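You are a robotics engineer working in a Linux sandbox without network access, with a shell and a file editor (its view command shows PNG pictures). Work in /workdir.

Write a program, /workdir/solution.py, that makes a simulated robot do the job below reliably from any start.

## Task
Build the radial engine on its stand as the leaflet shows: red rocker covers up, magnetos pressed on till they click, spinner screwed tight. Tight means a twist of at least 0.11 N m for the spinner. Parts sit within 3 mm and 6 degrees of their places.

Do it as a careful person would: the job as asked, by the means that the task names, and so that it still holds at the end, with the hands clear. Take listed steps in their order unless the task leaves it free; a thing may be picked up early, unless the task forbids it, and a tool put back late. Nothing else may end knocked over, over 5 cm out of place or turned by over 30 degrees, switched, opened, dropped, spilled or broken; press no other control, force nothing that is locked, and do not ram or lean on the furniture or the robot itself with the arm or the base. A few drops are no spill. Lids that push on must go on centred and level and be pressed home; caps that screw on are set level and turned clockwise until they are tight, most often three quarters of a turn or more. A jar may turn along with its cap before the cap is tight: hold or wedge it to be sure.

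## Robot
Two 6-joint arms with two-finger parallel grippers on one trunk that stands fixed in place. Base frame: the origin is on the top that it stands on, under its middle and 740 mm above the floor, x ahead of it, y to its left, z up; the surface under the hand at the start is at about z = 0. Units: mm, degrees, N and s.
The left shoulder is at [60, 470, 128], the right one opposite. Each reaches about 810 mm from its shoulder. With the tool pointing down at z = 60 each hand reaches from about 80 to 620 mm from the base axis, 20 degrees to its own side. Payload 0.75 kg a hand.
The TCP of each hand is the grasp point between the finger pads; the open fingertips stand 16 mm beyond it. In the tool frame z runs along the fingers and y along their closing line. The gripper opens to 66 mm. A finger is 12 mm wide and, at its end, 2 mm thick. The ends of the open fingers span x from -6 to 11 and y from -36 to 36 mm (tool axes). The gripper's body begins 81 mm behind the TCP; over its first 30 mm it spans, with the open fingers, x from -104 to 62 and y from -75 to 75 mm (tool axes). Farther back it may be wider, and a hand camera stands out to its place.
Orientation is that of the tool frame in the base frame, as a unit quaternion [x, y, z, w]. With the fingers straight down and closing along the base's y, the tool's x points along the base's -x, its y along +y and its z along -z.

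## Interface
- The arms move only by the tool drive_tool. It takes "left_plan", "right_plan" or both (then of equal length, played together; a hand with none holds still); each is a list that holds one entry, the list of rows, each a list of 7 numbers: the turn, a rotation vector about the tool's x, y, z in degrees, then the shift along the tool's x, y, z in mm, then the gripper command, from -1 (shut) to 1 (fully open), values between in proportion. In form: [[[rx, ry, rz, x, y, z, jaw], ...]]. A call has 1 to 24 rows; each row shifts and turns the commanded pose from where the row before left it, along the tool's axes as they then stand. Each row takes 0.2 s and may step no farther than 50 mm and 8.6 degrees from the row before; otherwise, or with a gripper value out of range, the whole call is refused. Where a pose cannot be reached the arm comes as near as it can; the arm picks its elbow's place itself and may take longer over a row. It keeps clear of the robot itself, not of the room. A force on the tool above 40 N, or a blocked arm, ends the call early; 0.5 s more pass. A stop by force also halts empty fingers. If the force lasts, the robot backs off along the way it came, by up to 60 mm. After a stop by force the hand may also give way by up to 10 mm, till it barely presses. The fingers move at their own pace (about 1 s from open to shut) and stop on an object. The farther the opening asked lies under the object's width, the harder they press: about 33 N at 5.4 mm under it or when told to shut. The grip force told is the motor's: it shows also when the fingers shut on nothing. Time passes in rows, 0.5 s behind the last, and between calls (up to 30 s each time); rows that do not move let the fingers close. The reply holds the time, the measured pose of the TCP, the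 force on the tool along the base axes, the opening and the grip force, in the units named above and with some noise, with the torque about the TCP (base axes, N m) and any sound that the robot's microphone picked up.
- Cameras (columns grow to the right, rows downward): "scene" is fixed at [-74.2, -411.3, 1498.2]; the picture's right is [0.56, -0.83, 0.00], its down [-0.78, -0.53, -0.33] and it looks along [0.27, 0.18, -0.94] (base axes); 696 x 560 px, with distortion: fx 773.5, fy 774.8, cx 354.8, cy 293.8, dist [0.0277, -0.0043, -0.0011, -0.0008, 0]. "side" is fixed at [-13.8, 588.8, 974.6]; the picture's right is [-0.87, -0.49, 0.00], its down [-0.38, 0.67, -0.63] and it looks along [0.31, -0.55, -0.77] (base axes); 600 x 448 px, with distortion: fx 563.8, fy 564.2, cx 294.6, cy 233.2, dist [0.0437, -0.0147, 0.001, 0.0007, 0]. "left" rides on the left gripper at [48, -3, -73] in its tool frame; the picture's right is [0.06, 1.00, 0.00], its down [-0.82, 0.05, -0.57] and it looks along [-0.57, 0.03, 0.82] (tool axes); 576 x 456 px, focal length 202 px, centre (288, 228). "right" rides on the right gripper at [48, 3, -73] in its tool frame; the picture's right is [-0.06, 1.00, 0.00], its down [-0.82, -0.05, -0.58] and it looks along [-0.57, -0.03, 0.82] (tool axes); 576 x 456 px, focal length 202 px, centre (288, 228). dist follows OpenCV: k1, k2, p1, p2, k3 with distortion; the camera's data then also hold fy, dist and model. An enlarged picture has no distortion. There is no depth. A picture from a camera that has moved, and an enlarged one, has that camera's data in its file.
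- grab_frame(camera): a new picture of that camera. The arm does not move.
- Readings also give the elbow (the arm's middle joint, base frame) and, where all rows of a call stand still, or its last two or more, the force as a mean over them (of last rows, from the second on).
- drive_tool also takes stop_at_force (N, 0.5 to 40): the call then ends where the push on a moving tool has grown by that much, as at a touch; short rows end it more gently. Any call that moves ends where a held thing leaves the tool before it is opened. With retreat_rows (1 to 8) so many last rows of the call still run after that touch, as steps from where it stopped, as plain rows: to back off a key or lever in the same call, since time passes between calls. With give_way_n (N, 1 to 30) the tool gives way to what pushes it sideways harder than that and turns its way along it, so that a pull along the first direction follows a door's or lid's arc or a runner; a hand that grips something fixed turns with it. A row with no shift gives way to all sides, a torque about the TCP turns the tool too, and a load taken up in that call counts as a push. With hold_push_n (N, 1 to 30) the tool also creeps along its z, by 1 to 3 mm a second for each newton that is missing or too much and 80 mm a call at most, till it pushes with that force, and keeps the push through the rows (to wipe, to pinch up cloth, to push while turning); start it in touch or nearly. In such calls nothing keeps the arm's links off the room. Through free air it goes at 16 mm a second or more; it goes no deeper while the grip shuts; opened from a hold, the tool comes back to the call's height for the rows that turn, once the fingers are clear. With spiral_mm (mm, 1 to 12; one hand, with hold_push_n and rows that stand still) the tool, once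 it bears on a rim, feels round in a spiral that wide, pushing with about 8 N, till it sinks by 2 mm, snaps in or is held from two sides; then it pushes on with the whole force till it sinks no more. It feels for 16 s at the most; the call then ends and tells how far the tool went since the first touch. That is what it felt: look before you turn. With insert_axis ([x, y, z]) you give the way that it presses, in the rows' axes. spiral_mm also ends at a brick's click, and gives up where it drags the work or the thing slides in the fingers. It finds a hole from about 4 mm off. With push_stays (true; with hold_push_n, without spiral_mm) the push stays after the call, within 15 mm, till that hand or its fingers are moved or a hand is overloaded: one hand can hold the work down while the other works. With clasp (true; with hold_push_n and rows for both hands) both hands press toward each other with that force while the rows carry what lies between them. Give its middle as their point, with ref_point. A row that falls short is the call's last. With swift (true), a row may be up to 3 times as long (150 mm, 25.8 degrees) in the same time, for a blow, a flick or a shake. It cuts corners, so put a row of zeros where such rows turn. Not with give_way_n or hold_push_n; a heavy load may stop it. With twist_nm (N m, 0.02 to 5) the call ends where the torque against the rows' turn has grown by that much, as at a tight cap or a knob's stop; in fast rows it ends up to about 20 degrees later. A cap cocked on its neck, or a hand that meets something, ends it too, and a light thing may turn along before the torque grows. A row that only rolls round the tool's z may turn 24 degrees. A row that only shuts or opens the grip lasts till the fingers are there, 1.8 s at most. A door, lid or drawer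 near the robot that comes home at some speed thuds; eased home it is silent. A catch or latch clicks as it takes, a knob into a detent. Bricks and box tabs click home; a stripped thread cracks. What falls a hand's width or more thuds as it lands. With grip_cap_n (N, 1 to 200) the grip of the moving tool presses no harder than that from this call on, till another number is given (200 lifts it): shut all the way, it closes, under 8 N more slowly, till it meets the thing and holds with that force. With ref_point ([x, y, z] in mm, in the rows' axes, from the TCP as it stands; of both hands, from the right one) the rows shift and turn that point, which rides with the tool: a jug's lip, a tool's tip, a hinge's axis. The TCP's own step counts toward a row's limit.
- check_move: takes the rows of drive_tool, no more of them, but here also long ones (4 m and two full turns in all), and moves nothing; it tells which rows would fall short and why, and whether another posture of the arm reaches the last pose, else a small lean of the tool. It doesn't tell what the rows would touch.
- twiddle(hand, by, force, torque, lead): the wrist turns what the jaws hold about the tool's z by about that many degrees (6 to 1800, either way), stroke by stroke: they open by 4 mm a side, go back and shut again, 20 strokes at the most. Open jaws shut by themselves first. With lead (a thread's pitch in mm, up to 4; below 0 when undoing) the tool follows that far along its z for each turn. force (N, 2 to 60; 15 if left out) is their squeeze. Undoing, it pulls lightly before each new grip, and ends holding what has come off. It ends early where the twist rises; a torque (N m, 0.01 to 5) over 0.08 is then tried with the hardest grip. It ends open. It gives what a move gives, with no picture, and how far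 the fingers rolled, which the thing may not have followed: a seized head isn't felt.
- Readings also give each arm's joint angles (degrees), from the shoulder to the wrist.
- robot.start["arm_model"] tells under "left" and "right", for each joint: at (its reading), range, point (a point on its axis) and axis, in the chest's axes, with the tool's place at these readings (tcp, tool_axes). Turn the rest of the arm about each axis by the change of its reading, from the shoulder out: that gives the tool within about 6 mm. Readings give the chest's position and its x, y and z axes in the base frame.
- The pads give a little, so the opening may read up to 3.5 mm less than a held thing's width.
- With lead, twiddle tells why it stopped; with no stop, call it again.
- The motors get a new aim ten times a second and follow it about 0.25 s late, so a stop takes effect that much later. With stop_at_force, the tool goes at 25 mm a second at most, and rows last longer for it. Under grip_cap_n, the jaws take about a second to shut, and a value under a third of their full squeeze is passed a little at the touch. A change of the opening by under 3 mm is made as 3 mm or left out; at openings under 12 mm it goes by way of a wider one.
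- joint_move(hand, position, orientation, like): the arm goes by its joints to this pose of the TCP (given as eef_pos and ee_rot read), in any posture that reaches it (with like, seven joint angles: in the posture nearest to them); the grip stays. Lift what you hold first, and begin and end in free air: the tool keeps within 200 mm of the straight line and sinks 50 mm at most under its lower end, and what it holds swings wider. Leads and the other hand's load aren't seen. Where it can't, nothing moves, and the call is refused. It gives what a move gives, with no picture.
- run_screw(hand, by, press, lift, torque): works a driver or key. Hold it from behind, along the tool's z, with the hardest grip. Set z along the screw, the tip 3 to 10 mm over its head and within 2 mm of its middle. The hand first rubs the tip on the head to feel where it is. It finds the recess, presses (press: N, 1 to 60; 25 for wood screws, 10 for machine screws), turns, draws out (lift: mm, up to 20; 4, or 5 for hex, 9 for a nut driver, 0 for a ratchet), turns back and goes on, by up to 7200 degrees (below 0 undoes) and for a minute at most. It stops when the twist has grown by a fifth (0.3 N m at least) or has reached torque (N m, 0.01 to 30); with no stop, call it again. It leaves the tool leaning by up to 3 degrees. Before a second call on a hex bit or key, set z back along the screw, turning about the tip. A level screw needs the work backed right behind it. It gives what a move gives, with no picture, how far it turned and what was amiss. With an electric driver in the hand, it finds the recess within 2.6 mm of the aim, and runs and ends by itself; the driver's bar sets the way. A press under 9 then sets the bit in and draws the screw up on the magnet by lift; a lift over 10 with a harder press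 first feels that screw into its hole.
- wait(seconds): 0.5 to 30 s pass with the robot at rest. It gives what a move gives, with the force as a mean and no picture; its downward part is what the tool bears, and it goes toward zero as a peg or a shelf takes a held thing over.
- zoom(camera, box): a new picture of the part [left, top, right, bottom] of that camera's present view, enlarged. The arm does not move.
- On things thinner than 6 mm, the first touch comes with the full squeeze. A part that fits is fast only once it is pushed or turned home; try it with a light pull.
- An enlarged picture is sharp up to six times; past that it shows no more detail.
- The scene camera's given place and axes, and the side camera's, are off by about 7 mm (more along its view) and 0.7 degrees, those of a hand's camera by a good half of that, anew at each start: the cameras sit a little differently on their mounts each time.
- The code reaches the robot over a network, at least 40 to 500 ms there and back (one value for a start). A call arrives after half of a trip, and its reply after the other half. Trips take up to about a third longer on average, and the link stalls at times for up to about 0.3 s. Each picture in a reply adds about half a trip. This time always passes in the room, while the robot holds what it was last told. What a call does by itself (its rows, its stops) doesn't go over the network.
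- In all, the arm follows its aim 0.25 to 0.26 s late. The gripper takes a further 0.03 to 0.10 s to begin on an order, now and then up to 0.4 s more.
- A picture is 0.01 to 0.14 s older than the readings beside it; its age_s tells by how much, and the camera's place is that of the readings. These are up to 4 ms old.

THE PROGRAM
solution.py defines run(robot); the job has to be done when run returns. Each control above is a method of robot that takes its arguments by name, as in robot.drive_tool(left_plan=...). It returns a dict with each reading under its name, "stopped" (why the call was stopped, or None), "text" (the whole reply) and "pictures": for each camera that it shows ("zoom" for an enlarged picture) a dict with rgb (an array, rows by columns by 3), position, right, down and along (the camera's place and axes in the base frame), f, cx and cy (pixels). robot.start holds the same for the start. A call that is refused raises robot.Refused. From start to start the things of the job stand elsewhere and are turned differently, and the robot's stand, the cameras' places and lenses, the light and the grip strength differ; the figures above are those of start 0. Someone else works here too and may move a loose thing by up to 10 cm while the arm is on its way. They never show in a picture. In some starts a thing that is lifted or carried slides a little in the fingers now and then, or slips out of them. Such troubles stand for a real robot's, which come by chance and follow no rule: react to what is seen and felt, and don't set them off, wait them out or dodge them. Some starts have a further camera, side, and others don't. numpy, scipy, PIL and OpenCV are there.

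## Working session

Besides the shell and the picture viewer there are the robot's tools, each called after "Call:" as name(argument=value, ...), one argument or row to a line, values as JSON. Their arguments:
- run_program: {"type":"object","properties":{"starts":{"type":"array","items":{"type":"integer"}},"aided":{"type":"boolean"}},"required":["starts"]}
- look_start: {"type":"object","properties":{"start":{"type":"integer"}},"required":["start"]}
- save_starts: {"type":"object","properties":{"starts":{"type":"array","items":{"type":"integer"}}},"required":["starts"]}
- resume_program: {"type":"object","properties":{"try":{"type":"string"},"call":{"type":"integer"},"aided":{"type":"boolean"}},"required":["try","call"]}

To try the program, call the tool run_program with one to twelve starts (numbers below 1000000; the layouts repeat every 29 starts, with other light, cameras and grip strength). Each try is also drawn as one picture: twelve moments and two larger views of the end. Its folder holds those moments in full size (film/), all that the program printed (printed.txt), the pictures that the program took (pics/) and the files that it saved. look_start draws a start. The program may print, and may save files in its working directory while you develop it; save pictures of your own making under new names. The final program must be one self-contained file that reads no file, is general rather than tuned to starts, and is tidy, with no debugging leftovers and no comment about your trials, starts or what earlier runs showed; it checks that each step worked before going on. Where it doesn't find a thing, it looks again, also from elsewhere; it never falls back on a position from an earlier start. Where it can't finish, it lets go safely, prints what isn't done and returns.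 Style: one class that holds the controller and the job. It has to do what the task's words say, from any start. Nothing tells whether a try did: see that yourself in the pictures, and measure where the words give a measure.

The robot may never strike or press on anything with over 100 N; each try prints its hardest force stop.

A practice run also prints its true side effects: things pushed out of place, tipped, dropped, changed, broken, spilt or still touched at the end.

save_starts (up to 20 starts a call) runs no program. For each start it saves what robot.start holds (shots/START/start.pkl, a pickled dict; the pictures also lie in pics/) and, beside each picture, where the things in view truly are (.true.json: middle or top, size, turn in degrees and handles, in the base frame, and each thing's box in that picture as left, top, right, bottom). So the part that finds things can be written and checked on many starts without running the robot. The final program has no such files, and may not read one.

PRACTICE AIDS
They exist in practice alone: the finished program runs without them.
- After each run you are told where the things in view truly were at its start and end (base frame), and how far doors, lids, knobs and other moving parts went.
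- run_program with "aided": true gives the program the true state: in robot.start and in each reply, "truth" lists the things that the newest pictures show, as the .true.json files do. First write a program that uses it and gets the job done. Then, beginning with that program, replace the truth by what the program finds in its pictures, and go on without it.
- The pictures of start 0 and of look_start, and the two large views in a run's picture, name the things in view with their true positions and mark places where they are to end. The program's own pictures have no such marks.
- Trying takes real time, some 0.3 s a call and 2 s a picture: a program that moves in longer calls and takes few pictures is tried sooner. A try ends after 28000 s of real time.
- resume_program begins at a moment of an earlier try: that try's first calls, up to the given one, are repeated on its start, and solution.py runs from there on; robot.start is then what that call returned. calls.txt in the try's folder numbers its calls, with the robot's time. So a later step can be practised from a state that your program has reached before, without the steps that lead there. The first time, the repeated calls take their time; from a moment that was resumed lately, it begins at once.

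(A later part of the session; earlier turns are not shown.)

```bash
cd /workdir; cat src/e_core.py
```

```text
# ---------------------------------------------------------------- the robot and the job

JOINTS = [0, 1, 3, 4, 5, 6]
FRICTION = np.array([0.13, 0.7, 0.4, 0.2, 0.22, 0.15])
SCATTER = np.array([0.05, 0.1, 0.1, 0.1, 0.1, 0.12])
OFFSETS, SAG, MOUNT, WANDER = (slice(k, k + 6) for k in (0, 6, 12, 18))
WANDER_SPREAD = spread(0.35, 0.35, 0.1, 0.1)
SLIDE_SPREAD = np.diag(np.r_[4, 1, 4, np.radians([3, 8, 3])] ** 2)
LEAST_STEP = np.r_[0.2, 0.2, 0.6, np.radians([0.2, 0.2, 0.3])]
UPPER_ARM = 306
ASTRAY = 1.5
DRAG = 7
HOVER = 55
RELAY_COST = 8
TIGHT = 0.13


class EngineBuilder:
    def __init__(self, robot):
        self.robot, self.reply = robot, robot.start
        self.state, self.doubt = np.zeros(0), np.zeros((0, 0))
        self.shapes = {kind: make_shape(entry.solids()) for kind, entry in KINDS.items()}
        self.finger_shapes = [make_shape(finger_solids(side)) for side in (-1, 1)]
        self.open_hand = make_shape([(corners + [0, 33 * side, 0], tone)
                                     for side in (-1, 1) for corners, tone in finger_solids(side)])
        self.right, self.left = self.make_arm("right"), self.make_arm("left")
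        self.parts, self.stand, self.area = [], None, None
        self.last_seen, self.twists, self.clicked = None, [], False

    # ------------------------------------------------------------ kinematics

    def make_arm(self, name):
        model, chest = self.reply["arm_model"][name], np.array(self.reply["chest position"])
        side = 1 if name == "right" else -1
        across, along = np.array([-0.0603 * side, 0.9982, 0]), np.array([-0.5735, -0.0347 * side, 0.8184])
        axes = np.array(model["axis"])[JOINTS]
        arm = Record(name=name, side=side, zero=np.array(model["at"])[JOINTS], limits=np.array(model["range"])[JOINTS],
                     axes=axes / np.linalg.norm(axes, axis=1)[:, None], pivots=np.array(model["point"])[JOINTS] + chest,
                     tool=frame(squared_up(model["tool_axes"]), model["tcp"] + chest),
                     mount=frame(squared_up([across, np.cross(along, across), along]), (47.8, 2.9 * side, -72.3)),
                     lag=np.c_[np.zeros(6), FRICTION], lag_doubt=np.array([np.diag([0.3, 0.25 * f]) ** 2 for f in FRICTION]),
                     ways=np.zeros(6), opening=66.0, held=None, parked=False)
        arm.slots = self.new_slots(np.diag(np.r_[[0.7, 1.2, 1.5, 2, 2, 2], [0, 0.8, 0.8, 1, 1, 0], 2.5, 2.5, 4,
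                                                 np.radians([0.35] * 3), np.sqrt(WANDER_SPREAD.diagonal())]) ** 2)
        self.read_joints(arm)
        arm.aim, arm.aim_joints, arm.last_look = self.forward(arm, arm.joints)[0], arm.joints, arm.joints
        return arm

    def forward(self, arm, joints):
        """The tool's pose as it would read at these joint angles, and its Jacobian for each degree."""
        pose, axes, pivots = np.eye(4), np.empty((6, 3)), np.empty((6, 3))
        for k in range(6):
            axes[k], pivots[k] = pose[:3, :3] @ arm.axes[k], moved(pose, arm.pivots[k])
            rotation = cv2.Rodrigues(arm.axes[k] * np.radians(joints[k] - arm.zero[k]))[0]
            pose = pose @ frame(rotation, arm.pivots[k] - rotation @ arm.pivots[k])
        pose = pose @ arm.tool
        return pose, np.radians(np.c_[np.cross(axes, pose[:3, 3] - pivots), axes].T)

    def solve(self, arm, goal, joints, pose_at=None):
        """The joint angles near these that bring the tool to goal, or None."""
        for _ in range(25):
            pose, jacobian = self.forward(arm, joints)
            if pose_at:
                pose = pose_at(arm, joints)
            miss = np.r_[goal[:3, 3] - pose[:3, 3], Rotation.from_matrix(goal[:3, :3] @ pose[:3, :3].T).as_rotvec()]
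            step = np.linalg.lstsq(jacobian, miss, rcond=None)[0]
            joints = joints + step * min(1, 20 / (np.abs(step).max() + 1e-9))
            if np.abs(step).max() < 0.003:
                return joints
        return None

    def read_joints(self, arm):
        pose = frame(Rotation.from_quat(self.reply[arm.name + "_ee_rot"]).as_matrix(), self.reply[arm.name + "_eef_pos"])
        told = np.array(self.reply[arm.name + "_joint angles"])[JOINTS]
        solved = self.solve(arm, pose, told)
        arm.joints = told if solved is None else solved

    def posture(self, arm, goal, seed=None, margin=1.0):
        """Joint angles, elbow up or near seed, that truly bring the tool to goal; None if there are none within the limits,
        or if the elbow would swing out behind the shoulder over the table's edge."""
        wrist = moved(goal, [0, 0, -200]) - arm.pivots[1]
        if np.linalg.norm(wrist) > 600 - margin:
            return None
        waist = np.degrees(np.arctan2(wrist[1], wrist[0]))
        elbow_up = np.array([waist, 15, 85, 0, 80, wrapped(waist - heading(goal) + 180)])
        joints = self.solve(arm, goal, elbow_up if seed is None else seed, self.tool_pose)
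        if joints is None:
            return None
        if seed is None:
            joints[5] = wrapped(joints[5])
        within = ((joints > arm.limits[:, 0] + margin) & (joints < arm.limits[:, 1] - margin)).all()
        elbow_out = -arm.side * np.sin(np.radians(joints[0])) * np.sin(np.radians(min(0, joints[1] + 11))) * UPPER_ARM
        return joints if within and elbow_out < 75 - 4 * margin else None

    # ------------------------------------------------------------ the filter

    def new_slots(self, covariance):
        slots = len(self.state) + np.arange(len(covariance))
        self.state = np.r_[self.state, np.zeros(len(covariance))]
        self.doubt = np.pad(self.doubt, (0, len(covariance)))
        self.doubt[np.ix_(slots, slots)] = covariance
        return slots

    def tool_pose(self, arm, joints=None, state=None):
        """Where the tool truly is: the joints have offsets, sag under their load and wander a little."""
        joints = arm.joints if joints is None else joints
        errors = (self.state if state is None else state)[arm.slots]
        load = np.degrees(self.forward(arm, joints)[1][2]) / 500
        return self.forward(arm, joints + errors[OFFSETS] + errors[SAG] * load)[0] @ twist(errors[WANDER])

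    def camera_pose(self, arm, state=None):
        state = self.state if state is None else state
        return self.tool_pose(arm, state=state) @ arm.mount @ twist(state[arm.slots][MOUNT])

    def own_pose(self, part, state=None):
        """A part's pose in the axes of what bears it: the room, a tool or the stand."""
        return part.anchor @ twist((self.state if state is None else state)[part.slots])

    def pose(self, part, state=None):
        own = self.own_pose(part, state)
        if part.bearer is None:
            return own
        return (self.pose(part.bearer, state) if part.bearer is self.stand else self.tool_pose(part.bearer, state=state)) @ own

    def new_part(self, kind, pose, covariance):
        part = Record(kind=kind, traits=KINDS[kind], shape=self.shapes[kind], slots=self.new_slots(covariance), bearer=None,
                      anchor=pose, home=None)
        self.parts.append(part)
        return part

    def forget(self, part):
        self.parts = [other for other in self.parts if other is not part]

    def lose(self, part, how):
        """Gives up a part's place, so that it is sought anew."""
        self.last_seen = self.pose(part)[:2, 3]
        self.forget(part)
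        self.left.held = self.right.held = None
        raise Stuck(f"the {part.kind} {how}")

    def put(self, part, bearer, pose, covariance):
        """Forgets what was known of a part's place, and starts anew from this."""
        part.bearer, part.anchor = bearer, pose
        self.state[part.slots] = self.doubt[part.slots] = self.doubt[:, part.slots] = 0
        self.doubt[np.ix_(part.slots, part.slots)] = covariance

    def play(self, part, across, along, tilt, spin):
        """A spread for this part. The spin of a smooth round one is of no account."""
        return spread(across, along, tilt, 0.01 if part.traits.round and not part.traits.pitch else spin)

    def loosen(self, part, covariance):
        self.doubt[np.ix_(part.slots, part.slots)] += covariance

    def let_wander(self, arm):
        kept = np.exp(-np.abs(arm.joints - arm.last_look).sum() / 25)
        slots, arm.last_look = arm.slots[WANDER], arm.joints
        self.state[slots] *= kept
        self.doubt[slots] *= kept
        self.doubt[:, slots] *= kept
        self.doubt[np.ix_(slots, slots)] += (1 - kept ** 2) * WANDER_SPREAD

    def sensitivity(self, seen_at, slots, state):
        """How the twist of the pose seen_at(state) changes with these slots of the state."""
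        back, gains = inverse(seen_at(state)), np.zeros((6, len(state)))
        for slot in slots:
            nudged = state.copy()
            nudged[slot] += 1e-4
            gains[:, slot] = untwist(back @ seen_at(nudged)) * 1e4
        return gains

    def absorb(self, seen_at, slots, seen, rest, noise):
        """The iterated Kalman update for one fitted pose."""
        state = self.state
        for _ in range(3):
            gains = self.sensitivity(seen_at, slots, state)
            surprise = rest - untwist(inverse(seen) @ seen_at(state)) + gains @ (state - self.state)
            gain = self.doubt @ gains.T @ np.linalg.inv(gains @ self.doubt @ gains.T + noise)
            state = self.state + gain @ surprise
        doubt = self.doubt - gain @ gains @ self.doubt
        self.state, self.doubt = state, (doubt + doubt.T) / 2

    # ------------------------------------------------------------ looking with a hand's camera

    def zoom_on(self, arm, points):
        """An enlarged picture of the hand's camera that holds these points of the room."""
        whole = self.robot.start["pictures"][arm.name]
        size = np.array(whole["rgb"].shape[1::-1])
        local = moved(inverse(self.camera_pose(arm)), points)
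        pixels = project(whole, local[local[:, 2] > 20]).clip(0, size)
        low, high = np.percentile(pixels, (0.5, 99.5), axis=0)
        half = size / 2 * np.clip(((high - low) / size).max(), 1 / 6, 1)
        centre = np.clip((low + high) / 2, half, size - half)
        box = [int(round(v)) for v in np.r_[centre - half, centre + half]]
        return dict(self.robot.zoom(camera=arm.name, box=box)["pictures"]["zoom"])

    def bodies(self, arm, first):
        view = inverse(self.camera_pose(arm))
        tool, half = view @ self.tool_pose(arm), self.reply[arm.name + "_grip_width"] / 2
        fingers = [(shape, tool @ shift(y=side * half)) for shape, side in zip(self.finger_shapes, (-1, 1))]
        return [(part.shape, view @ self.pose(part)) for part in [first] + [p for p in self.parts if p is not first]] + fingers

    def measure(self, arm, part, picture):
        """Fits a part to a picture, as expected and as if it had been displaced. A match goes into the filter."""
        def seen_at(state):
            return inverse(self.camera_pose(arm, state)) @ self.pose(part, state)

        slots = np.r_[arm.slots, part.slots, self.stand.slots if part.bearer is self.stand else []].astype(int)
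        expected, bodies = seen_at(self.state), self.bodies(arm, part)
        ray = (inverse(expected)[:3, 3] - part.shape.middle) * part.traits.size_doubt
        floor = spread(0.08, 0.08, 0.06, 0.06)
        floor[:3, :3] += np.outer(ray, ray)
        gains = self.sensitivity(seen_at, slots, self.state)
        prior = gains @ self.doubt @ gains.T + floor
        if part is arm.held:
            displaced = carried_over(inverse(self.own_pose(part)) @ shift(*PAD), SLIDE_SPREAD)
        else:
            displaced = self.play(part, *((6, 0.3, 0.3, 6) if part.bearer is None else (2, 4, 5, 5)))
        fit, other = fit_shape(picture, bodies, prior), fit_shape(picture, bodies, prior + displaced)
        score, other_score = (each.score if each else 0 for each in (fit, other))
        if max(score, other_score) < (part.traits.least_score if part.bearer is None else FAINT):
            return False
        if other_score > score + 0.025:
            fit = other
            self.loosen(part, displaced)
        self.absorb(seen_at, slots, expected @ twist(fit.twist), fit.rest, fit.doubt + floor)
        return True

    def look(self, arm, parts, margin=4.0):
        """Measures these parts in one picture. Tells for each whether it was there."""
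        self.let_wander(arm)
        points = np.vstack([moved(self.pose(part), part.shape.points[::8]) for part in parts])
        picture = self.zoom_on(arm, np.vstack([points + margin * way for way in block([-1, 1], [-1, 1], [0])]))
        return [self.measure(arm, part, picture) for part in parts]

    def calibrate_camera(self, arm):
        """Finds how the camera sits on the hand, from the open fingers."""
        def seen_at(state):
            return inverse(arm.mount @ twist(state[arm.slots][MOUNT]))

        tips = moved(self.tool_pose(arm), block([-20, 30], [-55, 55], [-10, 25]))
        picture, slots = self.zoom_on(arm, tips), arm.slots[MOUNT]
        gains = self.sensitivity(seen_at, slots, self.state)
        fit = fit_shape(picture, [(self.open_hand, seen_at(self.state))], gains @ self.doubt @ gains.T)
        if fit and fit.score > 0.3:
            self.absorb(seen_at, slots, seen_at(self.state) @ twist(fit.twist), fit.rest, fit.doubt + spread(0.3, 0.3, 0.2, 0.2))

    # ------------------------------------------------------------ moving

    def take_reply(self, reply):
        self.reply = reply
        self.clicked |= any(word in str(reply.get("heard")) for word in ("snap", "click"))
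        for arm in (self.right, self.left):
            self.read_joints(arm)
        return not reply["stopped"]

    def rows(self, arm, poses):
        steps = [untwist(inverse(before) @ pose) for before, pose in zip([arm.aim] + poses, poses)]
        return [[float(v) for v in np.r_[np.degrees(step[3:]), step[:3], arm.opening / 33 - 1]] for step in steps]

    def drive(self, arm, poses, **options):
        """Plays these commanded poses, one a row. False if the call was stopped."""
        rows, arm.aim = self.rows(arm, poses), poses[-1]
        for first in range(0, len(rows), 24):
            if not self.take_reply(self.robot.drive_tool(**{arm.name + "_plan": [rows[first:first + 24]]}, **options)):
                self.reset_aim(arm)
                self.check_grip(arm)
                return False
        self.check_grip(arm)
        return True

    def check_grip(self, arm):
        if arm.held and self.reply[arm.name + "_grip_width"] < arm.held.traits.width / 2:
            self.lose(arm.held, "slipped out of the fingers")

    def reset_aim(self, arm):
        arm.aim, arm.aim_joints, arm.ways = self.forward(arm, arm.joints)[0], arm.joints, np.zeros(6)

    def renew_aim(self, arm):
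        """Tells the arm outright the pose that the rows are reckoned from; a push or a shortfall leaves that uncertain."""
        with contextlib.suppress(self.robot.Refused):
            self.take_reply(self.robot.joint_move(
                hand=arm.name, position=list(arm.aim[:3, 3]), like=self.reply[arm.name + "_joint angles"],
                orientation=list(Rotation.from_matrix(arm.aim[:3, :3]).as_quat())))

    def path(self, arm, start, end, count):
        """Commanded poses from one set of joint angles to another. Up and down, the TCP goes straight."""
        poses = [self.forward(arm, joints)[0] for joints in np.linspace(start, end, count + 1)]
        if np.linalg.norm(poses[-1][:2, 3] - poses[0][:2, 3]) > 60:
            return poses
        return [frame(pose[:3, :3], place) for pose, place in zip(poses, np.linspace(poses[0][:3, 3], poses[-1][:3, 3], count + 1))]

    def paced_path(self, arm, start, end, pace):
        samples = self.path(arm, start, end, 8)
        steps = np.array([untwist(inverse(before) @ pose) for before, pose in zip(samples, samples[1:])])
        rows = max(np.linalg.norm(steps[:, :3], axis=1).max() / pace, np.degrees(np.linalg.norm(steps[:, 3:], axis=1).max()) / 7.5)
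        return self.path(arm, start, end, max(1, int(np.ceil(8 * rows))))[1:]

    def move_joints(self, arm, targets, pace, free):
        """Moves through these joint angles, leading each joint by what its load and its friction hold back."""
        poses, joints = [], arm.joints
        for target in targets:
            ways = np.sign(target - joints) * (np.abs(target - joints) > 0.02)
            aimed = np.clip(target + arm.lag[:, 0] + ways * arm.lag[:, 1], arm.limits[:, 0] + 0.5, arm.limits[:, 1] - 0.5)
            poses += self.paced_path(arm, arm.aim_joints, aimed, pace)
            joints, arm.aim_joints, arm.ways = target, aimed, ways
        start = arm.joints
        if not self.drive(arm, poses):
            raise Stuck("a move was cut short: " + self.reply["stopped"])
        if free and np.abs(joints - arm.joints).max() > ASTRAY:
            self.renew_aim(arm)
        travel = np.abs(arm.joints - start)[:5].sum()
        arm.lag_doubt += np.outer(SCATTER, [0.5, 0.12])[:, None] ** 2 * np.eye(2) * (0.5 + travel / 2)
        for k in np.nonzero(ways)[0] if free else []:
            row = np.array([1, ways[k]])
            gain = arm.lag_doubt[k] @ row / (row @ arm.lag_doubt[k] @ row + SCATTER[k] ** 2)
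            arm.lag[k] += gain * np.clip(joints[k] - arm.joints[k], -0.8, 0.8)
            arm.lag_doubt[k] -= np.outer(gain, row @ arm.lag_doubt[k])
        arm.lag[:, 1] = arm.lag[:, 1].clip(0.3 * FRICTION, 2.5 * FRICTION)

    def go(self, arm, *goals, pace=30.0, free=True):
        """Moves the tool through these true poses. Through free air, that also shows how its joints lag."""
        targets = [arm.joints]
        for goal in goals:
            near = np.abs(untwist(inverse(self.tool_pose(arm, targets[-1])) @ goal) / [60, 60, 60, 0.2, 0.2, 0.2]).max() < 1
            targets.append(self.posture(arm, goal, targets[-1] if near else None))
            if targets[-1] is None:
                raise Stuck("a pose is out of reach")
        self.move_joints(arm, targets[1:], pace, free)

    def miss(self, arm, goal, point):
        """The shift that a point riding with the tool lacks of where goal would have it, and the turn that is lacking."""
        pose = self.tool_pose(arm)
        return np.r_[moved(goal, point) - moved(pose, point), Rotation.from_matrix(goal[:3, :3] @ pose[:3, :3].T).as_rotvec()]

    def steer(self, arm, step, point):
        """Shifts a point riding with the tool, and turns the tool, a little. A joint turns back only where that is worth it."""
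        pose, jacobian = self.forward(arm, arm.joints)
        jacobian[:3] += np.cross(jacobian[3:].T, pose[:3, :3] @ point).T
        turns = np.linalg.solve(jacobian, step)
        moving = (turns * arm.ways > 0) | (np.linalg.norm(jacobian * turns / LEAST_STEP[:, None], axis=0) > 1)
        aimed = arm.aim_joints + moving * (turns + (np.sign(turns) - arm.ways) * 0.75 * arm.lag[:, 1])
        poses = self.paced_path(arm, arm.aim_joints, aimed, 4)
        arm.aim_joints, arm.ways = aimed, np.where(moving, np.sign(turns), arm.ways)
        return self.drive(arm, poses)

    def lower(self, arm, goal, point, height, stride, slack=0.0, push=4.0):
        """Steers a point riding with the tool down to this height over where goal has it, heeding no sideways miss
        within slack. False where it is blocked: there the aim has run ahead by push mm, and more than friction resists."""
        ahead, miss = 0.0, self.miss(arm, goal, point)
        while -miss[2] > height + 0.5:
            drop = min(stride, max(-miss[2] - height, 1.5)) if ahead < 2.5 else 1.5
            aside = miss[:2] * max(0, 1 - slack / np.linalg.norm(miss[:2]))
            force = self.reply[arm.name + "_ft_force"][2]
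            if ahead > push + (0 if force > DRAG else 4) or (ahead > 0 and force > DRAG + 2.5 * push):
                return False
            if not self.steer(arm, np.r_[0.6 * aside, -drop, 0.5 * miss[3:]], point):
                return False
            before, miss = miss, self.miss(arm, goal, point)
            ahead = max(0.0, ahead + drop - 1.1 * max(0.0, miss[2] - before[2]))
        return True

    def rest(self, arm):
        """Aims at where the arm is, so that it no longer presses."""
        joints = arm.joints
        self.move_joints(arm, [joints], 20, False)
        if np.abs(arm.joints - joints).max() > ASTRAY:
            self.renew_aim(arm)

    def press(self, arm, force, **options):
        """Lets the arm push straight down with this force, then rest."""
        lower = self.solve(arm, shift(z=-10) @ self.tool_pose(arm), arm.joints, self.tool_pose)
        way = (inverse(self.forward(arm, arm.joints)[0]) @ self.forward(arm, lower)[0])[:3, 3]
        self.drive(arm, [arm.aim] * 3, hold_push_n=force, insert_axis=list(way / np.linalg.norm(way)), **options)
        self.reset_aim(arm)

    def set_jaws(self, arm, opening):
        """Works the fingers, which then hold nothing that is known."""
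        arm.opening, arm.held = float(np.clip(opening, 0, 66)), None
        self.drive(arm, [arm.aim])
```

```bash
cd /workdir; cat src/f_plan.py
```

```text
    # ------------------------------------------------------------ choosing a hold

    def obstacles(self, place, without):
        """Points on the other parts and on the robot's own feet and trunk, near a place."""
        foot = lathe([(105, 10)] + [(70, z) for z in range(30, 200, 15)])
        points = np.vstack([moved(self.pose(part), part.shape.cloud) for part in self.parts if part is not without]
                           + [foot + [*arm.pivots[0][:2], 0] for arm in (self.left, self.right)]
                           + [lathe([(30, z) for z in range(0, 300, 15)])])
        return points[np.hypot(*(points[:, :2] - place[:2, 3]).T) < 230]

    def gaps(self, part, pose):
        """How far the points of a part that lay so would be from other things."""
        return KDTree(np.vstack([self.obstacles(pose, part), [0, 0, 0]])).query(moved(pose, part.shape.cloud))[0]

    def hand_cost(self, tool, solids, points):
        """Grows as the hand comes near other things or stands out beyond the place of work; infinite where it would hit."""
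        local, gap = moved(inverse(tool), points), 12.0
        for corners, faces in solids:
            near = local[((local > corners.min(0) - gap) & (local < corners.max(0) + gap)).all(1)]
            if len(near):
                gap = min(gap, (near @ faces[:, :3].T + faces[:, 3]).max(1).min())
        x, y, z = moved(tool, np.vstack([corners for corners, _ in solids])).T
        beyond = np.array([(x - z / 2).max() - self.area.front, self.area.right - y.min()]).clip(0)
        return np.inf if gap < 0.5 else 5 / (gap + 0.5) + ((beyond / 10) ** 2).sum()

    def reaches(self, arm, tool, headroom, margin=4):
        return all(self.posture(arm, shift(z=height) @ tool, margin=margin) is not None for height in (0, headroom))

    def body_cost(self, arm, tool):
        """Near the robot's feet, asks it how much nearer and lower than this the hand could come. Infinite if hardly at all."""
        inward = min((np.r_[foot - tool[:2, 3], 0] for foot in (arm.pivots[0][:2], np.zeros(2))), key=np.linalg.norm)
        if np.linalg.norm(inward) > 240:
            return 0
        for margin, cost in ((9, 0), (4, 1.5)):
            joints = self.posture(arm, shift(*(inward / np.linalg.norm(inward) - [0, 0, 1]) * margin) @ tool)
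            if joints is not None:
                rows = self.rows(arm, self.path(arm, arm.aim_joints, joints, 6)[1:])
                if "fall short" not in self.robot.check_move(**{arm.name + "_plan": [rows]})["text"]:
                    return cost
        return np.inf

    def best_spin(self, arm, grip, limit, place, spins, solids, points, headroom):
        """The cost and the angle of the best way to turn a hold about the upright axis of a place, if it is under the limit."""
        tools, best = {spin: place @ turn("z", spin) @ grip for spin in spins}, (limit, 0)
        for cost, spin in sorted((self.hand_cost(tool, solids, points), spin) for spin, tool in tools.items()):
            if cost < best[0] and self.reaches(arm, tools[spin], headroom):
                best = min(best, (cost + self.body_cost(arm, tools[spin]), spin))
        return best if best[0] < limit else (np.inf, 0)

    def plan(self, arm, part, here, seat):
        """The best hold to take a part with from here and bring it to a seat, and the seat turned to suit; or None."""
        def room(place, spins, spare, headroom):
            solids = [(corners, ConvexHull(corners).equations) for corners in hand_solids(min(66, part.traits.width + spare))]
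            return place, spins, solids, self.obstacles(place, part), headroom

        start = room(here, ROUND if part.traits.round else [0], 14, HOVER)
        end = room(self.seat_pose(seat), seat.spins, 7, seat.gates[0].top + 22)
        best, limit = None, np.inf
        for grip, cost in part.traits.holds:
            setting, seat_spin = self.best_spin(arm, grip, limit - cost, *end)
            taking, spin = self.best_spin(arm, grip, limit - cost - setting, *start) if setting < np.inf else (np.inf, 0)
            if taking < np.inf:
                limit = cost + taking + setting
                best = Record(cost=limit, grip=turn("z", spin) @ grip,
                              seat=Record(**{**vars(seat), "pose": seat.pose @ turn("z", seat_spin - spin)}))
        return best

    def seat_pose(self, seat):
        return seat.pose if seat.base is None else self.pose(seat.base) @ seat.pose

    # ------------------------------------------------------------ travelling

    def hang(self, arm, tool):
        """How far the fingers, or what they hold, reach below the TCP."""
        points = moved(self.own_pose(arm.held), arm.held.shape.corners) if arm.held else np.zeros((0, 3))
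        return -(np.vstack([points, block([-6, 11], [-36, 36], [16])]) @ tool[2, :3]).min()

    def aloft(self, arm, tool, level):
        """A pose over this one that clears the level; drawn toward the shoulder or turned a little where the arm needs that."""
        raised = shift(*tool[:2, 3], max(tool[2, 3], level + self.hang(arm, tool)))
        inward = np.r_[arm.pivots[0][:2] - tool[:2, 3], 0]
        for drawn, spin in itertools.product(range(0, 200, 15), (0, -5, 5)):
            pose = shift(*inward / np.linalg.norm(inward) * drawn) @ raised @ turn("z", spin) @ frame(tool[:3, :3])
            if self.posture(arm, pose, margin=2) is not None:
                return pose
        raise Stuck("a way is out of reach")

    def climb(self, arm, tool, height):
        """The highest pose that the arm reaches within this height straight over another; a list of one or none."""
        poses = (shift(z=up) @ tool for up in np.arange(height, 0, -5))
        return list(itertools.islice((pose for pose in poses if self.posture(arm, pose, margin=2) is not None), 1))

    def rise(self, arm, height, pace, free=False):
        for pose in self.climb(arm, self.tool_pose(arm), height):
            self.go(arm, pose, pace=pace, free=free)

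    def way_up(self, arm, tool, level):
        """Poses from this one to one that clears the level; straight up as far as that goes."""
        top = self.aloft(arm, tool, level)
        drawn = np.linalg.norm(top[:2, 3] - tool[:2, 3]) > 1
        return (self.climb(arm, tool, top[2, 3] - tool[2, 3]) if drawn else []) + [top]

    def travel(self, arm, goal):
        """Takes the tool to goal, over the engine if that is near the way. The other hand makes room first."""
        self.park(self.left if arm is self.right else self.right)
        self.fly(arm, goal)
        arm.parked = False

    def fly(self, arm, goal):
        start = self.tool_pose(arm)
        if np.abs(untwist(inverse(start) @ goal) / [25, 25, 25, 0.2, 0.2, 0.2]).max() < 1:
            self.go(arm, goal)
            return
        low = [self.posture(arm, self.aloft(arm, pose, 60)) for pose in (start, goal)]
        way = np.array([pose[:2, 3] for pose in self.path(arm, *low, 20)])
        level = 60 if self.stand and np.hypot(*(way - self.pose(self.stand)[:2, 3]).T).min() > 230 else SHAFT_TOP + 25
        self.go(arm, *self.way_up(arm, start, level), *reversed(self.way_up(arm, goal, level)), goal)

    def park(self, arm):
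        if not arm.parked:
            self.fly(arm, shift(290, -420 * arm.side, 260) @ DOWN)
            arm.parked = True

    # ------------------------------------------------------------ searching

    def overview(self, arm, x, y, yaw):
        """Brings a hand's camera high over a place, or as near as it can come, and maps the colours below."""
        tool = self.aloft(arm, shift(x, y, 400) @ turn("z", yaw) @ turn("y", 3) @ DOWN @ shift(-48, 0, 73), 0)
        self.travel(arm, tool)
        self.let_wander(arm)
        width = self.robot.start["pictures"][arm.name]["rgb"].shape[1]
        pictures = [self.robot.zoom(camera=arm.name, box=[left, 0, left + width // 2, CLEAR_ROWS])["pictures"]["zoom"]
                    for left in (0, width // 2)]
        return colour_maps(pictures, self.camera_pose(arm))

    def free_cells(self):
        """The cells where a loose part could lie."""
        taken = np.zeros(GRID.shape[:2], np.uint8)
        for part in self.parts:
            cells = np.round((moved(self.pose(part), part.shape.cloud)[:, :2] - GRID[0, 0]) / CELL).astype(int)
            taken[tuple(cells.clip(0, np.array(taken.shape) - 1).T)] = 1
        free = cv2.distanceTransform(1 - taken, cv2.DIST_L2, 3) > 10 / CELL
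        for arm in (self.left, self.right):
            free &= np.linalg.norm(GRID - arm.pivots[0][:2], axis=2) > 125
        return free & (GRID[..., 0] > 90) & (GRID[..., 0] < 540)

    def guesses(self, maps, kind, near, radius):
        """Poses on the mats where a part of this kind may lie, the likeliest first."""
        headings = [0] if KINDS[kind].round else range(0, 180, 4) if kind == "propeller" else range(0, 360, 8)
        scores, angles = np.array([mark_scores(view, MARKS[kind], headings) for view in maps]).transpose(1, 0, 2, 3)
        best = cv2.GaussianBlur(scores.max(0), (0, 0), 0.8) / (1 + (np.linalg.norm(GRID - near, axis=2) / radius) ** 6)
        for _ in range(COUNTS.get(kind, 1) + 3):
            i, j = np.unravel_index((best * self.free_cells()).argmax(), best.shape)
            if best[i, j] < 0.07:
                return
            yield shift(*GRID[i, j]) @ turn("z", angles[scores[:, i, j].argmax(), i, j])
            best[np.linalg.norm(GRID - GRID[i, j], axis=2) < 16] = 0

    def find_stand(self):
        """Finds the stand, and looks at it from several sides to learn the errors of the right arm."""
        for x, y in ((300, -220), (380, -260), (230, -200), (300, -400)):
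            pose = next(self.guesses([self.overview(self.right, x, y, 0)], "stand", (x, y), 400), None)
            if pose is not None:
                self.stand = self.new_part("stand", pose, spread(30, 0.3, 0.15, 11))
                if self.look(self.right, [self.stand], 25)[0] and all(
                        self.look_at_stand(*view) for view in ((0, 0, 45), (70, 0, 30), (-40, 15, 25))):
                    return
                self.parts, self.stand = [], None
        raise Stuck("the stand is not to be found")

    def look_at_stand(self, yaw, tilt, clearance):
        above = shift(*self.pose(self.stand)[:2, 3], SHAFT_TOP + clearance + 16) @ turn("z", yaw) @ turn("y", -tilt) @ DOWN
        self.go(self.right, self.aloft(self.right, above, 0))
        return self.look(self.right, [self.stand], 12)[0]

    def is_there(self, part):
        """Looks at a part that is only guessed from close by. True if it is there, and is none of the known ones."""
        place = self.pose(part)[:2, 3]
        for arm, short in itertools.product((self.right, self.left), (30, 80, 130, 180, -20)):
            x, y = place - arm.pivots[0][:2]
            above = shift(*place, SHAFT_TOP + 41) @ turn("z", np.degrees(np.arctan2(y, x))) @ shift(-short) @ DOWN
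            if self.reaches(arm, above, 0):
                arm.opening = 66
                with contextlib.suppress(Stuck):
                    self.travel(arm, above)
                    return self.look(arm, [part], 18)[0] and np.mean(self.gaps(part, self.pose(part)) < 2.5) < 0.15
        return False

    def missing(self, kind):
        return COUNTS.get(kind, 1) - sum(part.kind == kind for part in self.parts)

    def search(self, views, near, radius, unevenness):
        """Looks from these places for the parts whose place is not known. They may lie so much off the level of the mats."""
        maps = [self.overview(*view) for view in views]
        for kind in filter(self.missing, MARKS):
            for pose in self.guesses(maps, kind, near, radius):
                part = self.new_part(kind, shift(z=MAT_TOP) @ pose, np.zeros((6, 6)))
                self.loosen(part, self.play(part, 5, unevenness, unevenness / 2, 8))
                if not self.is_there(part):
                    self.forget(part)
                if not self.missing(kind):
                    break

    def find_parts(self):
        """Searches till no part is missing: round where one was lost, all over the table, and once more from other sides."""
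        (x, y), right = self.pose(self.stand)[:2, 3], self.right
        searches = [([(right, ahead, y + aside, 0) for ahead, aside in ((235, 120), (400, 60), (400, -240), (235, -240))],
                     (x, y), 520, 4 if self.area else 0.3),
                    ([(right, x - 60, y + 170, 40), (right, x + 90, y - 100, 60), (right, x - 40, y - 160, -50),
                      (self.left, x, y + 330, -30)], (x, y), 650, 4)]
        if self.last_seen is not None:
            searches.insert(0, ([(right, *self.last_seen, 0)], self.last_seen, 160, 4))
        for search in searches:
            if any(map(self.missing, MARKS)):
                self.search(*search)
        self.last_seen = None

    def loose_parts(self, kind):
        """The parts of this kind that are still to be fitted."""
        def known():
            return [part for part in self.parts if part.kind == kind and part.bearer is None]

        if self.last_seen is not None or not known():
            self.find_parts()
        if not known():
            raise Stuck(f"no {kind} is to be found")
        return known()
```

```bash
cd /workdir; cat src/g_job.py
```

```text
    # ------------------------------------------------------------ taking and setting down

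    def pick(self, arm, part, grip):
        arm.opening = min(66, part.traits.width + 14)
        self.travel(arm, shift(z=HOVER) @ self.pose(part) @ grip)
        for height, margin in ((HOVER, 14), (22, 4)):
            if height < HOVER:
                self.go(arm, shift(z=height) @ self.pose(part) @ grip, pace=15)
            if not self.look(arm, [part], margin)[0]:
                self.lose(part, "is not where it was")
        if self.posture(arm, self.pose(part) @ grip) is None:
            raise Stuck(f"the {part.kind} takes another hold")
        if not any(self.lower(arm, self.pose(part) @ grip, PAD, height, 6) for height in (0, 1, 2)):
            raise Stuck(f"the fingers do not come down to the {part.kind}")
        if self.reply[arm.name + "_ft_force"][2] > DRAG:
            self.rest(arm)
        self.set_jaws(arm, 0)
        if abs(self.reply[arm.name + "_grip_width"] - part.traits.width + 1) > 4:
            self.lose(part, "did not come well between the fingers")
        place = self.pose(part)
        if place[2, 3] < MAT_TOP + 5:
            part.home = shift(*place[:3, 3]) @ turn("z", heading(place))
        self.put(part, arm, inverse(self.tool_pose(arm)) @ place, self.play(part, 1, 0.7, 1.5, 2))
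        arm.held = part
        self.rise(arm, 25, 10, free=True)
        self.look(arm, [part])

    def over_seat(self, part, seat, offset):
        """The tool's pose that has the held part this far from its seat, in the seat's axes."""
        return self.seat_pose(seat) @ shift(*offset) @ inverse(self.own_pose(part))

    def offset(self, part, seat):
        return moved(inverse(self.seat_pose(seat)) @ self.pose(part), seat.point) - seat.point

    def slant(self, part, seat):
        return lean(inverse(self.seat_pose(seat)) @ self.pose(part))

    def is_home(self, part, seat, within):
        return np.linalg.norm(self.offset(part, seat)) < within and (seat.guided or self.slant(part, seat) < 5)

    def inspect(self, arm, part, spot):
        """Measures the held part over a free spot, where it stands out well."""
        self.travel(arm, shift(z=25) @ spot @ inverse(self.own_pose(part)))
        self.loosen(part, self.play(part, 1, 1, 2, 2))
        self.look(arm, [part])

    def set_down(self, arm, part, spot):
        self.inspect(arm, part, spot)
        self.lower(arm, spot @ inverse(self.own_pose(part)), self.own_pose(part)[:3, 3], -8, 3, push=3)
        self.rest(arm)
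        pose = self.pose(part)
        self.set_jaws(arm, part.traits.width + 14)
        self.put(part, None, shift(*pose[:2, 3], spot[2, 3]) @ turn("z", heading(pose)), self.play(part, 5, 0.3, 0.2, 4))
        self.rise(arm, HOVER, 12)

    def lay_back(self, arm, part):
        """Sets the held part down where it came from or where another has lain, turned as the arm needs it."""
        homes = [part.home] + [other.home for other in self.parts if other.bearer is self.stand]
        for home, spin in itertools.product(homes, (0, -15, 15, -30, 30, -60, 60, -90, 90, 180)):
            spot = home @ turn("z", spin)
            tool = spot @ inverse(self.own_pose(part))
            unmoved = home is part.home and spin == 0
            if self.reaches(arm, tool, 40, 2) and (unmoved or self.gaps(part, spot).min() > 8):
                self.set_down(arm, part, spot)
                return
        raise Stuck(f"there is no place to lay the {part.kind}")

    def plan_relay(self, arm, part, seat):
        """The best way for this hand to lay a part where another has lain, for the right hand to take it; or None."""
        spots, best = [other.home for other in self.parts if other.bearer is self.stand], None
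        for spot in sorted(spots, key=lambda spot: max(distance(arm, spot), distance(self.right, spot)))[:4]:
            for spins in [ROUND] if part.traits.round else [[spin] for spin in range(0, 360, 45)]:
                first = self.plan(arm, part, self.pose(part), seat_on(None, spot, gate(10), spins=spins))
                second = first and self.gaps(part, first.seat.pose).min() > 10 and self.plan(self.right, part, first.seat.pose, seat)
                if second and (best is None or first.cost + second.cost < best.cost):
                    best = Record(cost=first.cost + second.cost, arm=arm, grip=first.grip, spot=first.seat.pose)
            if best and best.cost < RELAY_COST:
                break
        return best

    def easiest_pair(self, parts, seats):
        """Which of several like parts goes to which seat next: one that sits badly, then near parts and far seats."""
        def cost(pair):
            part, seat = pair
            plan = self.plan(self.right, part, self.pose(part), seat)
            return ((min(plan.cost, 50) if plan else 60) - 100 * (self.pose(part)[2, 3] > MAT_TOP + 20)
                    + distance(self.right, self.pose(part)) / 100 - distance(self.right, self.seat_pose(seat)) / 10)

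        return min(((part, seat) for part in parts for seat in seats), key=cost)

    def take(self, part, seat):
        """Gets a part into the right hand, laying it elsewhere first if that makes it much easier. Returns the plan for it."""
        plan = self.plan(self.right, part, self.pose(part), seat)
        if plan is None or plan.cost > RELAY_COST:
            self.withdraw()
            relay = self.plan_relay(self.left, part, seat) or self.plan_relay(self.right, part, seat)
            if relay and (plan is None or relay.cost < plan.cost - 3):
                self.pick(relay.arm, part, relay.grip)
                self.set_down(relay.arm, part, relay.spot)
                self.park(self.left)
                plan = self.plan(self.right, part, self.pose(part), seat)
        if plan is None:
            raise Stuck(f"the {part.kind} is out of reach")
        self.pick(self.right, part, plan.grip)
        return plan

    # ------------------------------------------------------------ fitting a part to the engine

    def look_at_engine(self, arm):
        """Measures the stand, and the topmost of the large parts on its shaft."""
        self.loosen(self.stand, spread(0.4, 0.01, 0.01, 0.25))
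        fitted = {part.kind: part for part in self.parts if part.bearer is self.stand}
        topmost = [fitted[kind] for kind in ("propeller", "nose", "cover") if kind in fitted][:1]
        return any(self.look(arm, [self.stand] + topmost))

    def slid_since(self, part, before):
        """How far the held part has shifted at the pads, and pitched between them, since it had that pose in the tool."""
        change = untwist(shift(*-PAD) @ self.own_pose(part) @ inverse(before) @ shift(*PAD))
        return np.array([np.linalg.norm(change[:3]), abs(np.degrees(change[4]))])

    def sink(self, arm, part, seat, height, stride, aside=None, push=4.0):
        """Lowers the held part to a height over its seat; it may find its own way unless an offset is given."""
        goal = self.over_seat(part, seat, (*((0, 0) if aside is None else aside), 0))
        return self.lower(arm, goal, moved(self.own_pose(part), seat.point), height, stride, 0.5 if aside is None else 0, push)

    def pass_gates(self, arm, part, seat, boldness, across):
        for entry in seat.gates:
            entered = self.offset(part, seat)[2] < entry.top - 1
            aside = None if entry.aside is None else np.multiply(entry.aside, 0 if entered else boldness) + (0, across)
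            if entry is not seat.gates[0] and not self.sink(arm, part, seat, entry.top + 3, 7):
                return
            if entry is not seat.gates[0] and aside is not None and self.offset(part, seat)[2] > entry.passed:
                point = moved(self.own_pose(part), seat.point)
                self.steer(arm, self.miss(arm, self.over_seat(part, seat, (*aside, 0)), point) * [0.8, 0.8, 0, 0, 0, 0], point)
            if not self.sink(arm, part, seat, entry.passed, 2.2, aside, entry.push):
                return
        if self.sink(arm, part, seat, 4, 5 if seat.guided else 3.5, push=min(4, seat.push)):
            self.sink(arm, part, seat, -0.3, 2.5, push=seat.push)

    def slide_on(self, arm, part, seat):
        """Takes a guided part down to its seat, feeling for the way where it is blocked. True once it is home."""
        for _ in range(4):
            self.pass_gates(arm, part, seat, 1, 0)
            height = self.offset(part, seat)[2]
            if height < 1.5 or self.clicked:
                return True
            self.press(arm, 5, spiral_mm=2)
            self.look(arm, [part])
            if self.offset(part, seat)[2] > height - 1:
                break
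        return self.offset(part, seat)[2] < 2.2

    def ease_in(self, arm, part, seat):
        """Takes any other part down to its seat. Where it catches, it eases off and tries more to one side, then the other."""
        before, across = self.own_pose(part), 0
        for attempt in range(4):
            self.pass_gates(arm, part, seat, 1 + 0.5 * attempt, across)
            across = -np.copysign(0.7, across or self.offset(part, seat)[1])
            self.rest(arm)
            self.look(arm, [part])
            if self.is_home(part, seat, 2.2):
                return True
            if (self.slid_since(part, before) > (1.5, 3)).any():
                break
        return False

    def insert(self, arm, part, plan):
        """Brings the held part onto its seat. False where that takes a new hold."""
        seat, first, blocked = plan.seat, plan.seat.gates[0], 0
        for _ in range(6):
            if blocked == 3 or (self.slid_since(part, inverse(plan.grip)) > (6, 11)).any():
                break
            self.travel(arm, self.over_seat(part, seat, (*first.aside, first.top + 20)))
            self.go(arm, self.over_seat(part, seat, (*first.aside, first.top + 12)), pace=5)
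            before = self.own_pose(part)
            self.loosen(part, self.play(part, 0.3, 0.3, 0.5, 0.5))
            self.look(arm, [part])
            if (self.slid_since(part, before) > (1.5, 3)).any():
                self.inspect(arm, part, part.home)
                continue
            self.look_at_engine(arm)
            self.clicked = False
            if (self.slide_on if seat.guided else self.ease_in)(arm, part, seat):
                return True
            blocked += 1
            self.rise(arm, first.top + 20 - self.offset(part, seat)[2], 5)
            self.renew_aim(arm)
        return False

    def press_till_click(self, arm):
        for force in (15, 24, 30):
            if not self.clicked:
                self.press(arm, force)
        if not self.clicked:
            raise Stuck("the magneto does not click")

    def release(self, arm, part, seat):
        """Lets go of a part that was felt to be home, and looks at it. False if it is seen not to sit there."""
        self.rest(arm)
        self.set_jaws(arm, part.traits.width + 7)
        self.put(part, self.stand, inverse(self.pose(self.stand)) @ self.seat_pose(seat), self.play(part, 0.5, 1, 1, 2))
        sits = True
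        for _ in range(2):
            self.rise(arm, 20, 8)
            self.renew_aim(arm)
            self.look_at_engine(arm)
            if self.look(arm, [part])[0]:
                sits = self.is_home(part, seat, 4 if seat.guided else 2.5)
                if sits:
                    break
        return sits

    # ------------------------------------------------------------ the spinner

    def wind(self, arm):
        """Rolls the wrist clockwise, slowly where the twist rises, as far as it goes. True once the spinner is tight."""
        careful, strained = 0, 0
        while arm.joints[5] < 150 or (careful and arm.joints[5] < 168):
            poses = [arm.aim @ turn("z", angle) for angle in ((2.5,) if careful else (8, 16, 24))]
            ran = self.drive(arm, poses, **({} if careful else {"twist_nm": 0.1}))
            arm.aim_joints = self.solve(arm, arm.aim, arm.joints)
            self.twists.append(self.reply[arm.name + "_wrist_torque"][2])
            rise = self.twists[-1] - np.median(self.twists)
            strained = strained + 1 if rise > TIGHT else 0
            if strained >= 3 or (strained == 2 and rise > 2 * TIGHT):
                return True
            careful = 8 if not ran or rise > TIGHT / 2 else max(0, careful - 1)
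        return False

    def screw_on(self, arm, part, seat):
        """Turns the spinner, which stands on its thread, stroke by stroke till it is tight."""
        for _ in range(7):
            self.release(arm, part, seat)
            arm.opening = part.traits.width + 14
            self.move_joints(arm, [np.r_[arm.joints[:5], -165]], 20, True)
            self.look_at_engine(arm)
            centre = self.seat_pose(seat)[:3, 3] + [0, 0, 0.5]
            self.lower(arm, shift(*centre) @ turn("z", heading(self.tool_pose(arm)) + 180) @ part.traits.holds[0][0], PAD, 0, 4)
            self.set_jaws(arm, 0)
            if self.wind(arm):
                self.release(arm, part, seat)
                return
        raise Stuck("the spinner does not come tight")

    # ------------------------------------------------------------ the job

    def steps(self):
        """The leaflet: each kind of part with its seats."""
        def on_shaft(height, *gates, hollow=0, spins=ROUND):
            top = SHAFT_TOP - height - hollow
            return [seat_on(stand, shift(z=height), gate(top, min(18, top - 3)), *gates, spins=spins)]

        stand = self.stand
        yield "ring", [seat_on(stand, shift(z=34.2), gate(7), guided=False)]
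        yield "drum", on_shaft(46)
        yield "cylinder", [seat_on(stand, turn("z", angle) @ shift(58, 0, 48), gate(20, 1.3, (1.4, 0), 2.5),
                                   gate(15.8, 4.8, (-0.5, 0), 2.5), spins=[0], point=(-22, 0, 6), push=3, guided=False)
                           for angle in NOTCHES]
        yield "cover", on_shaft(69.3, gate(15, 4, None, 6), spins=[0])
        cover = next(part for part in self.parts if part.kind == "cover" and part.bearer is stand)
        yield "magneto", [seat_on(stand, turn("z", angle) @ shift(DOWEL_RADIUS, 0, 81), gate(12), push=12) for angle in DOWELS]
        yield "planet", [seat_on(cover, turn("z", angle) @ shift(PIN_RADIUS, 0, 19), gate(12)) for angle in PINS]
        yield "sun", on_shaft(88, gate(12, aside=None))
        yield "nose", on_shaft(88, gate(12, aside=None), hollow=23.7)
        yield "propeller", on_shaft(120, spins=(0, 180))
        yield "spinner", [seat_on(stand, shift(z=140.5), gate(9.5, 5))]

    def fit(self, part, seat):
        arm = self.right
        plan = self.take(part, seat)
        if not self.insert(arm, part, plan):
            raise Stuck(f"the {part.kind} does not go on in this hold")
        if part.kind == "magneto":
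            self.press_till_click(arm)
        if part.kind == "spinner":
            self.screw_on(arm, part, plan.seat)
        elif not self.release(arm, part, plan.seat) and part.kind != "magneto":
            self.put(part, None, self.pose(part), self.play(part, 1, 1, 1, 2))
            raise Stuck(f"the {part.kind} does not sit well")

    def free_hands(self):
        """Lays what the hands hold back where it came from, and opens them."""
        for arm in (self.left, self.right):
            if arm.held:
                self.lay_back(arm, arm.held)
            elif arm.opening == 0:
                self.set_jaws(arm, self.reply[arm.name + "_grip_width"] + 14)

    def persist(self, step, attempts):
        """Does a step with free hands, and again after each mishap. Returns what the step does."""
        for left in reversed(range(attempts)):
            try:
                self.free_hands()
                return step()
            except (Stuck, self.robot.Refused) as mishap:
                if not left:
                    raise Stuck(str(mishap)) from mishap
                print(f"Trying again: {mishap}.")

    def fit_one(self, kind, seats):
        """Fits a part of this kind to one of these seats. Returns the seats that are left."""
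        parts = self.loose_parts(kind)
        self.park(self.left)
        part, seat = self.easiest_pair(parts, seats)
        self.fit(part, seat)
        return [other for other in seats if other is not seat]

    def prepare(self):
        if not self.stand:
            for arm in (self.right, self.left):
                self.calibrate_camera(arm)
            self.find_stand()
        self.find_parts()
        places = np.array([self.pose(part)[:2, 3] for part in self.parts])
        self.area = Record(front=places[:, 0].max() + 25, right=min(places[:, 1].min() - 15, self.right.pivots[0][1] - 125))

    def withdraw(self):
        for arm in (self.left, self.right):
            self.park(arm)

    def build(self):
        undone = [kind for kind in KINDS if kind != "stand"]
        try:
            self.persist(self.prepare, 2)
            for kind, seats in self.steps():
                while seats:
                    seats = self.persist(functools.partial(self.fit_one, kind, seats), 7)
                undone.remove(kind)
            print("The engine is built.")
        except Stuck as trouble:
            print(f"Giving up: {trouble}. Not done: {', '.join(undone)}.")
        try:
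            self.persist(self.withdraw, 3)
        except Stuck as trouble:
            print(f"The hands are not clear: {trouble}.")


def run(robot):
    EngineBuilder(robot).build()
```

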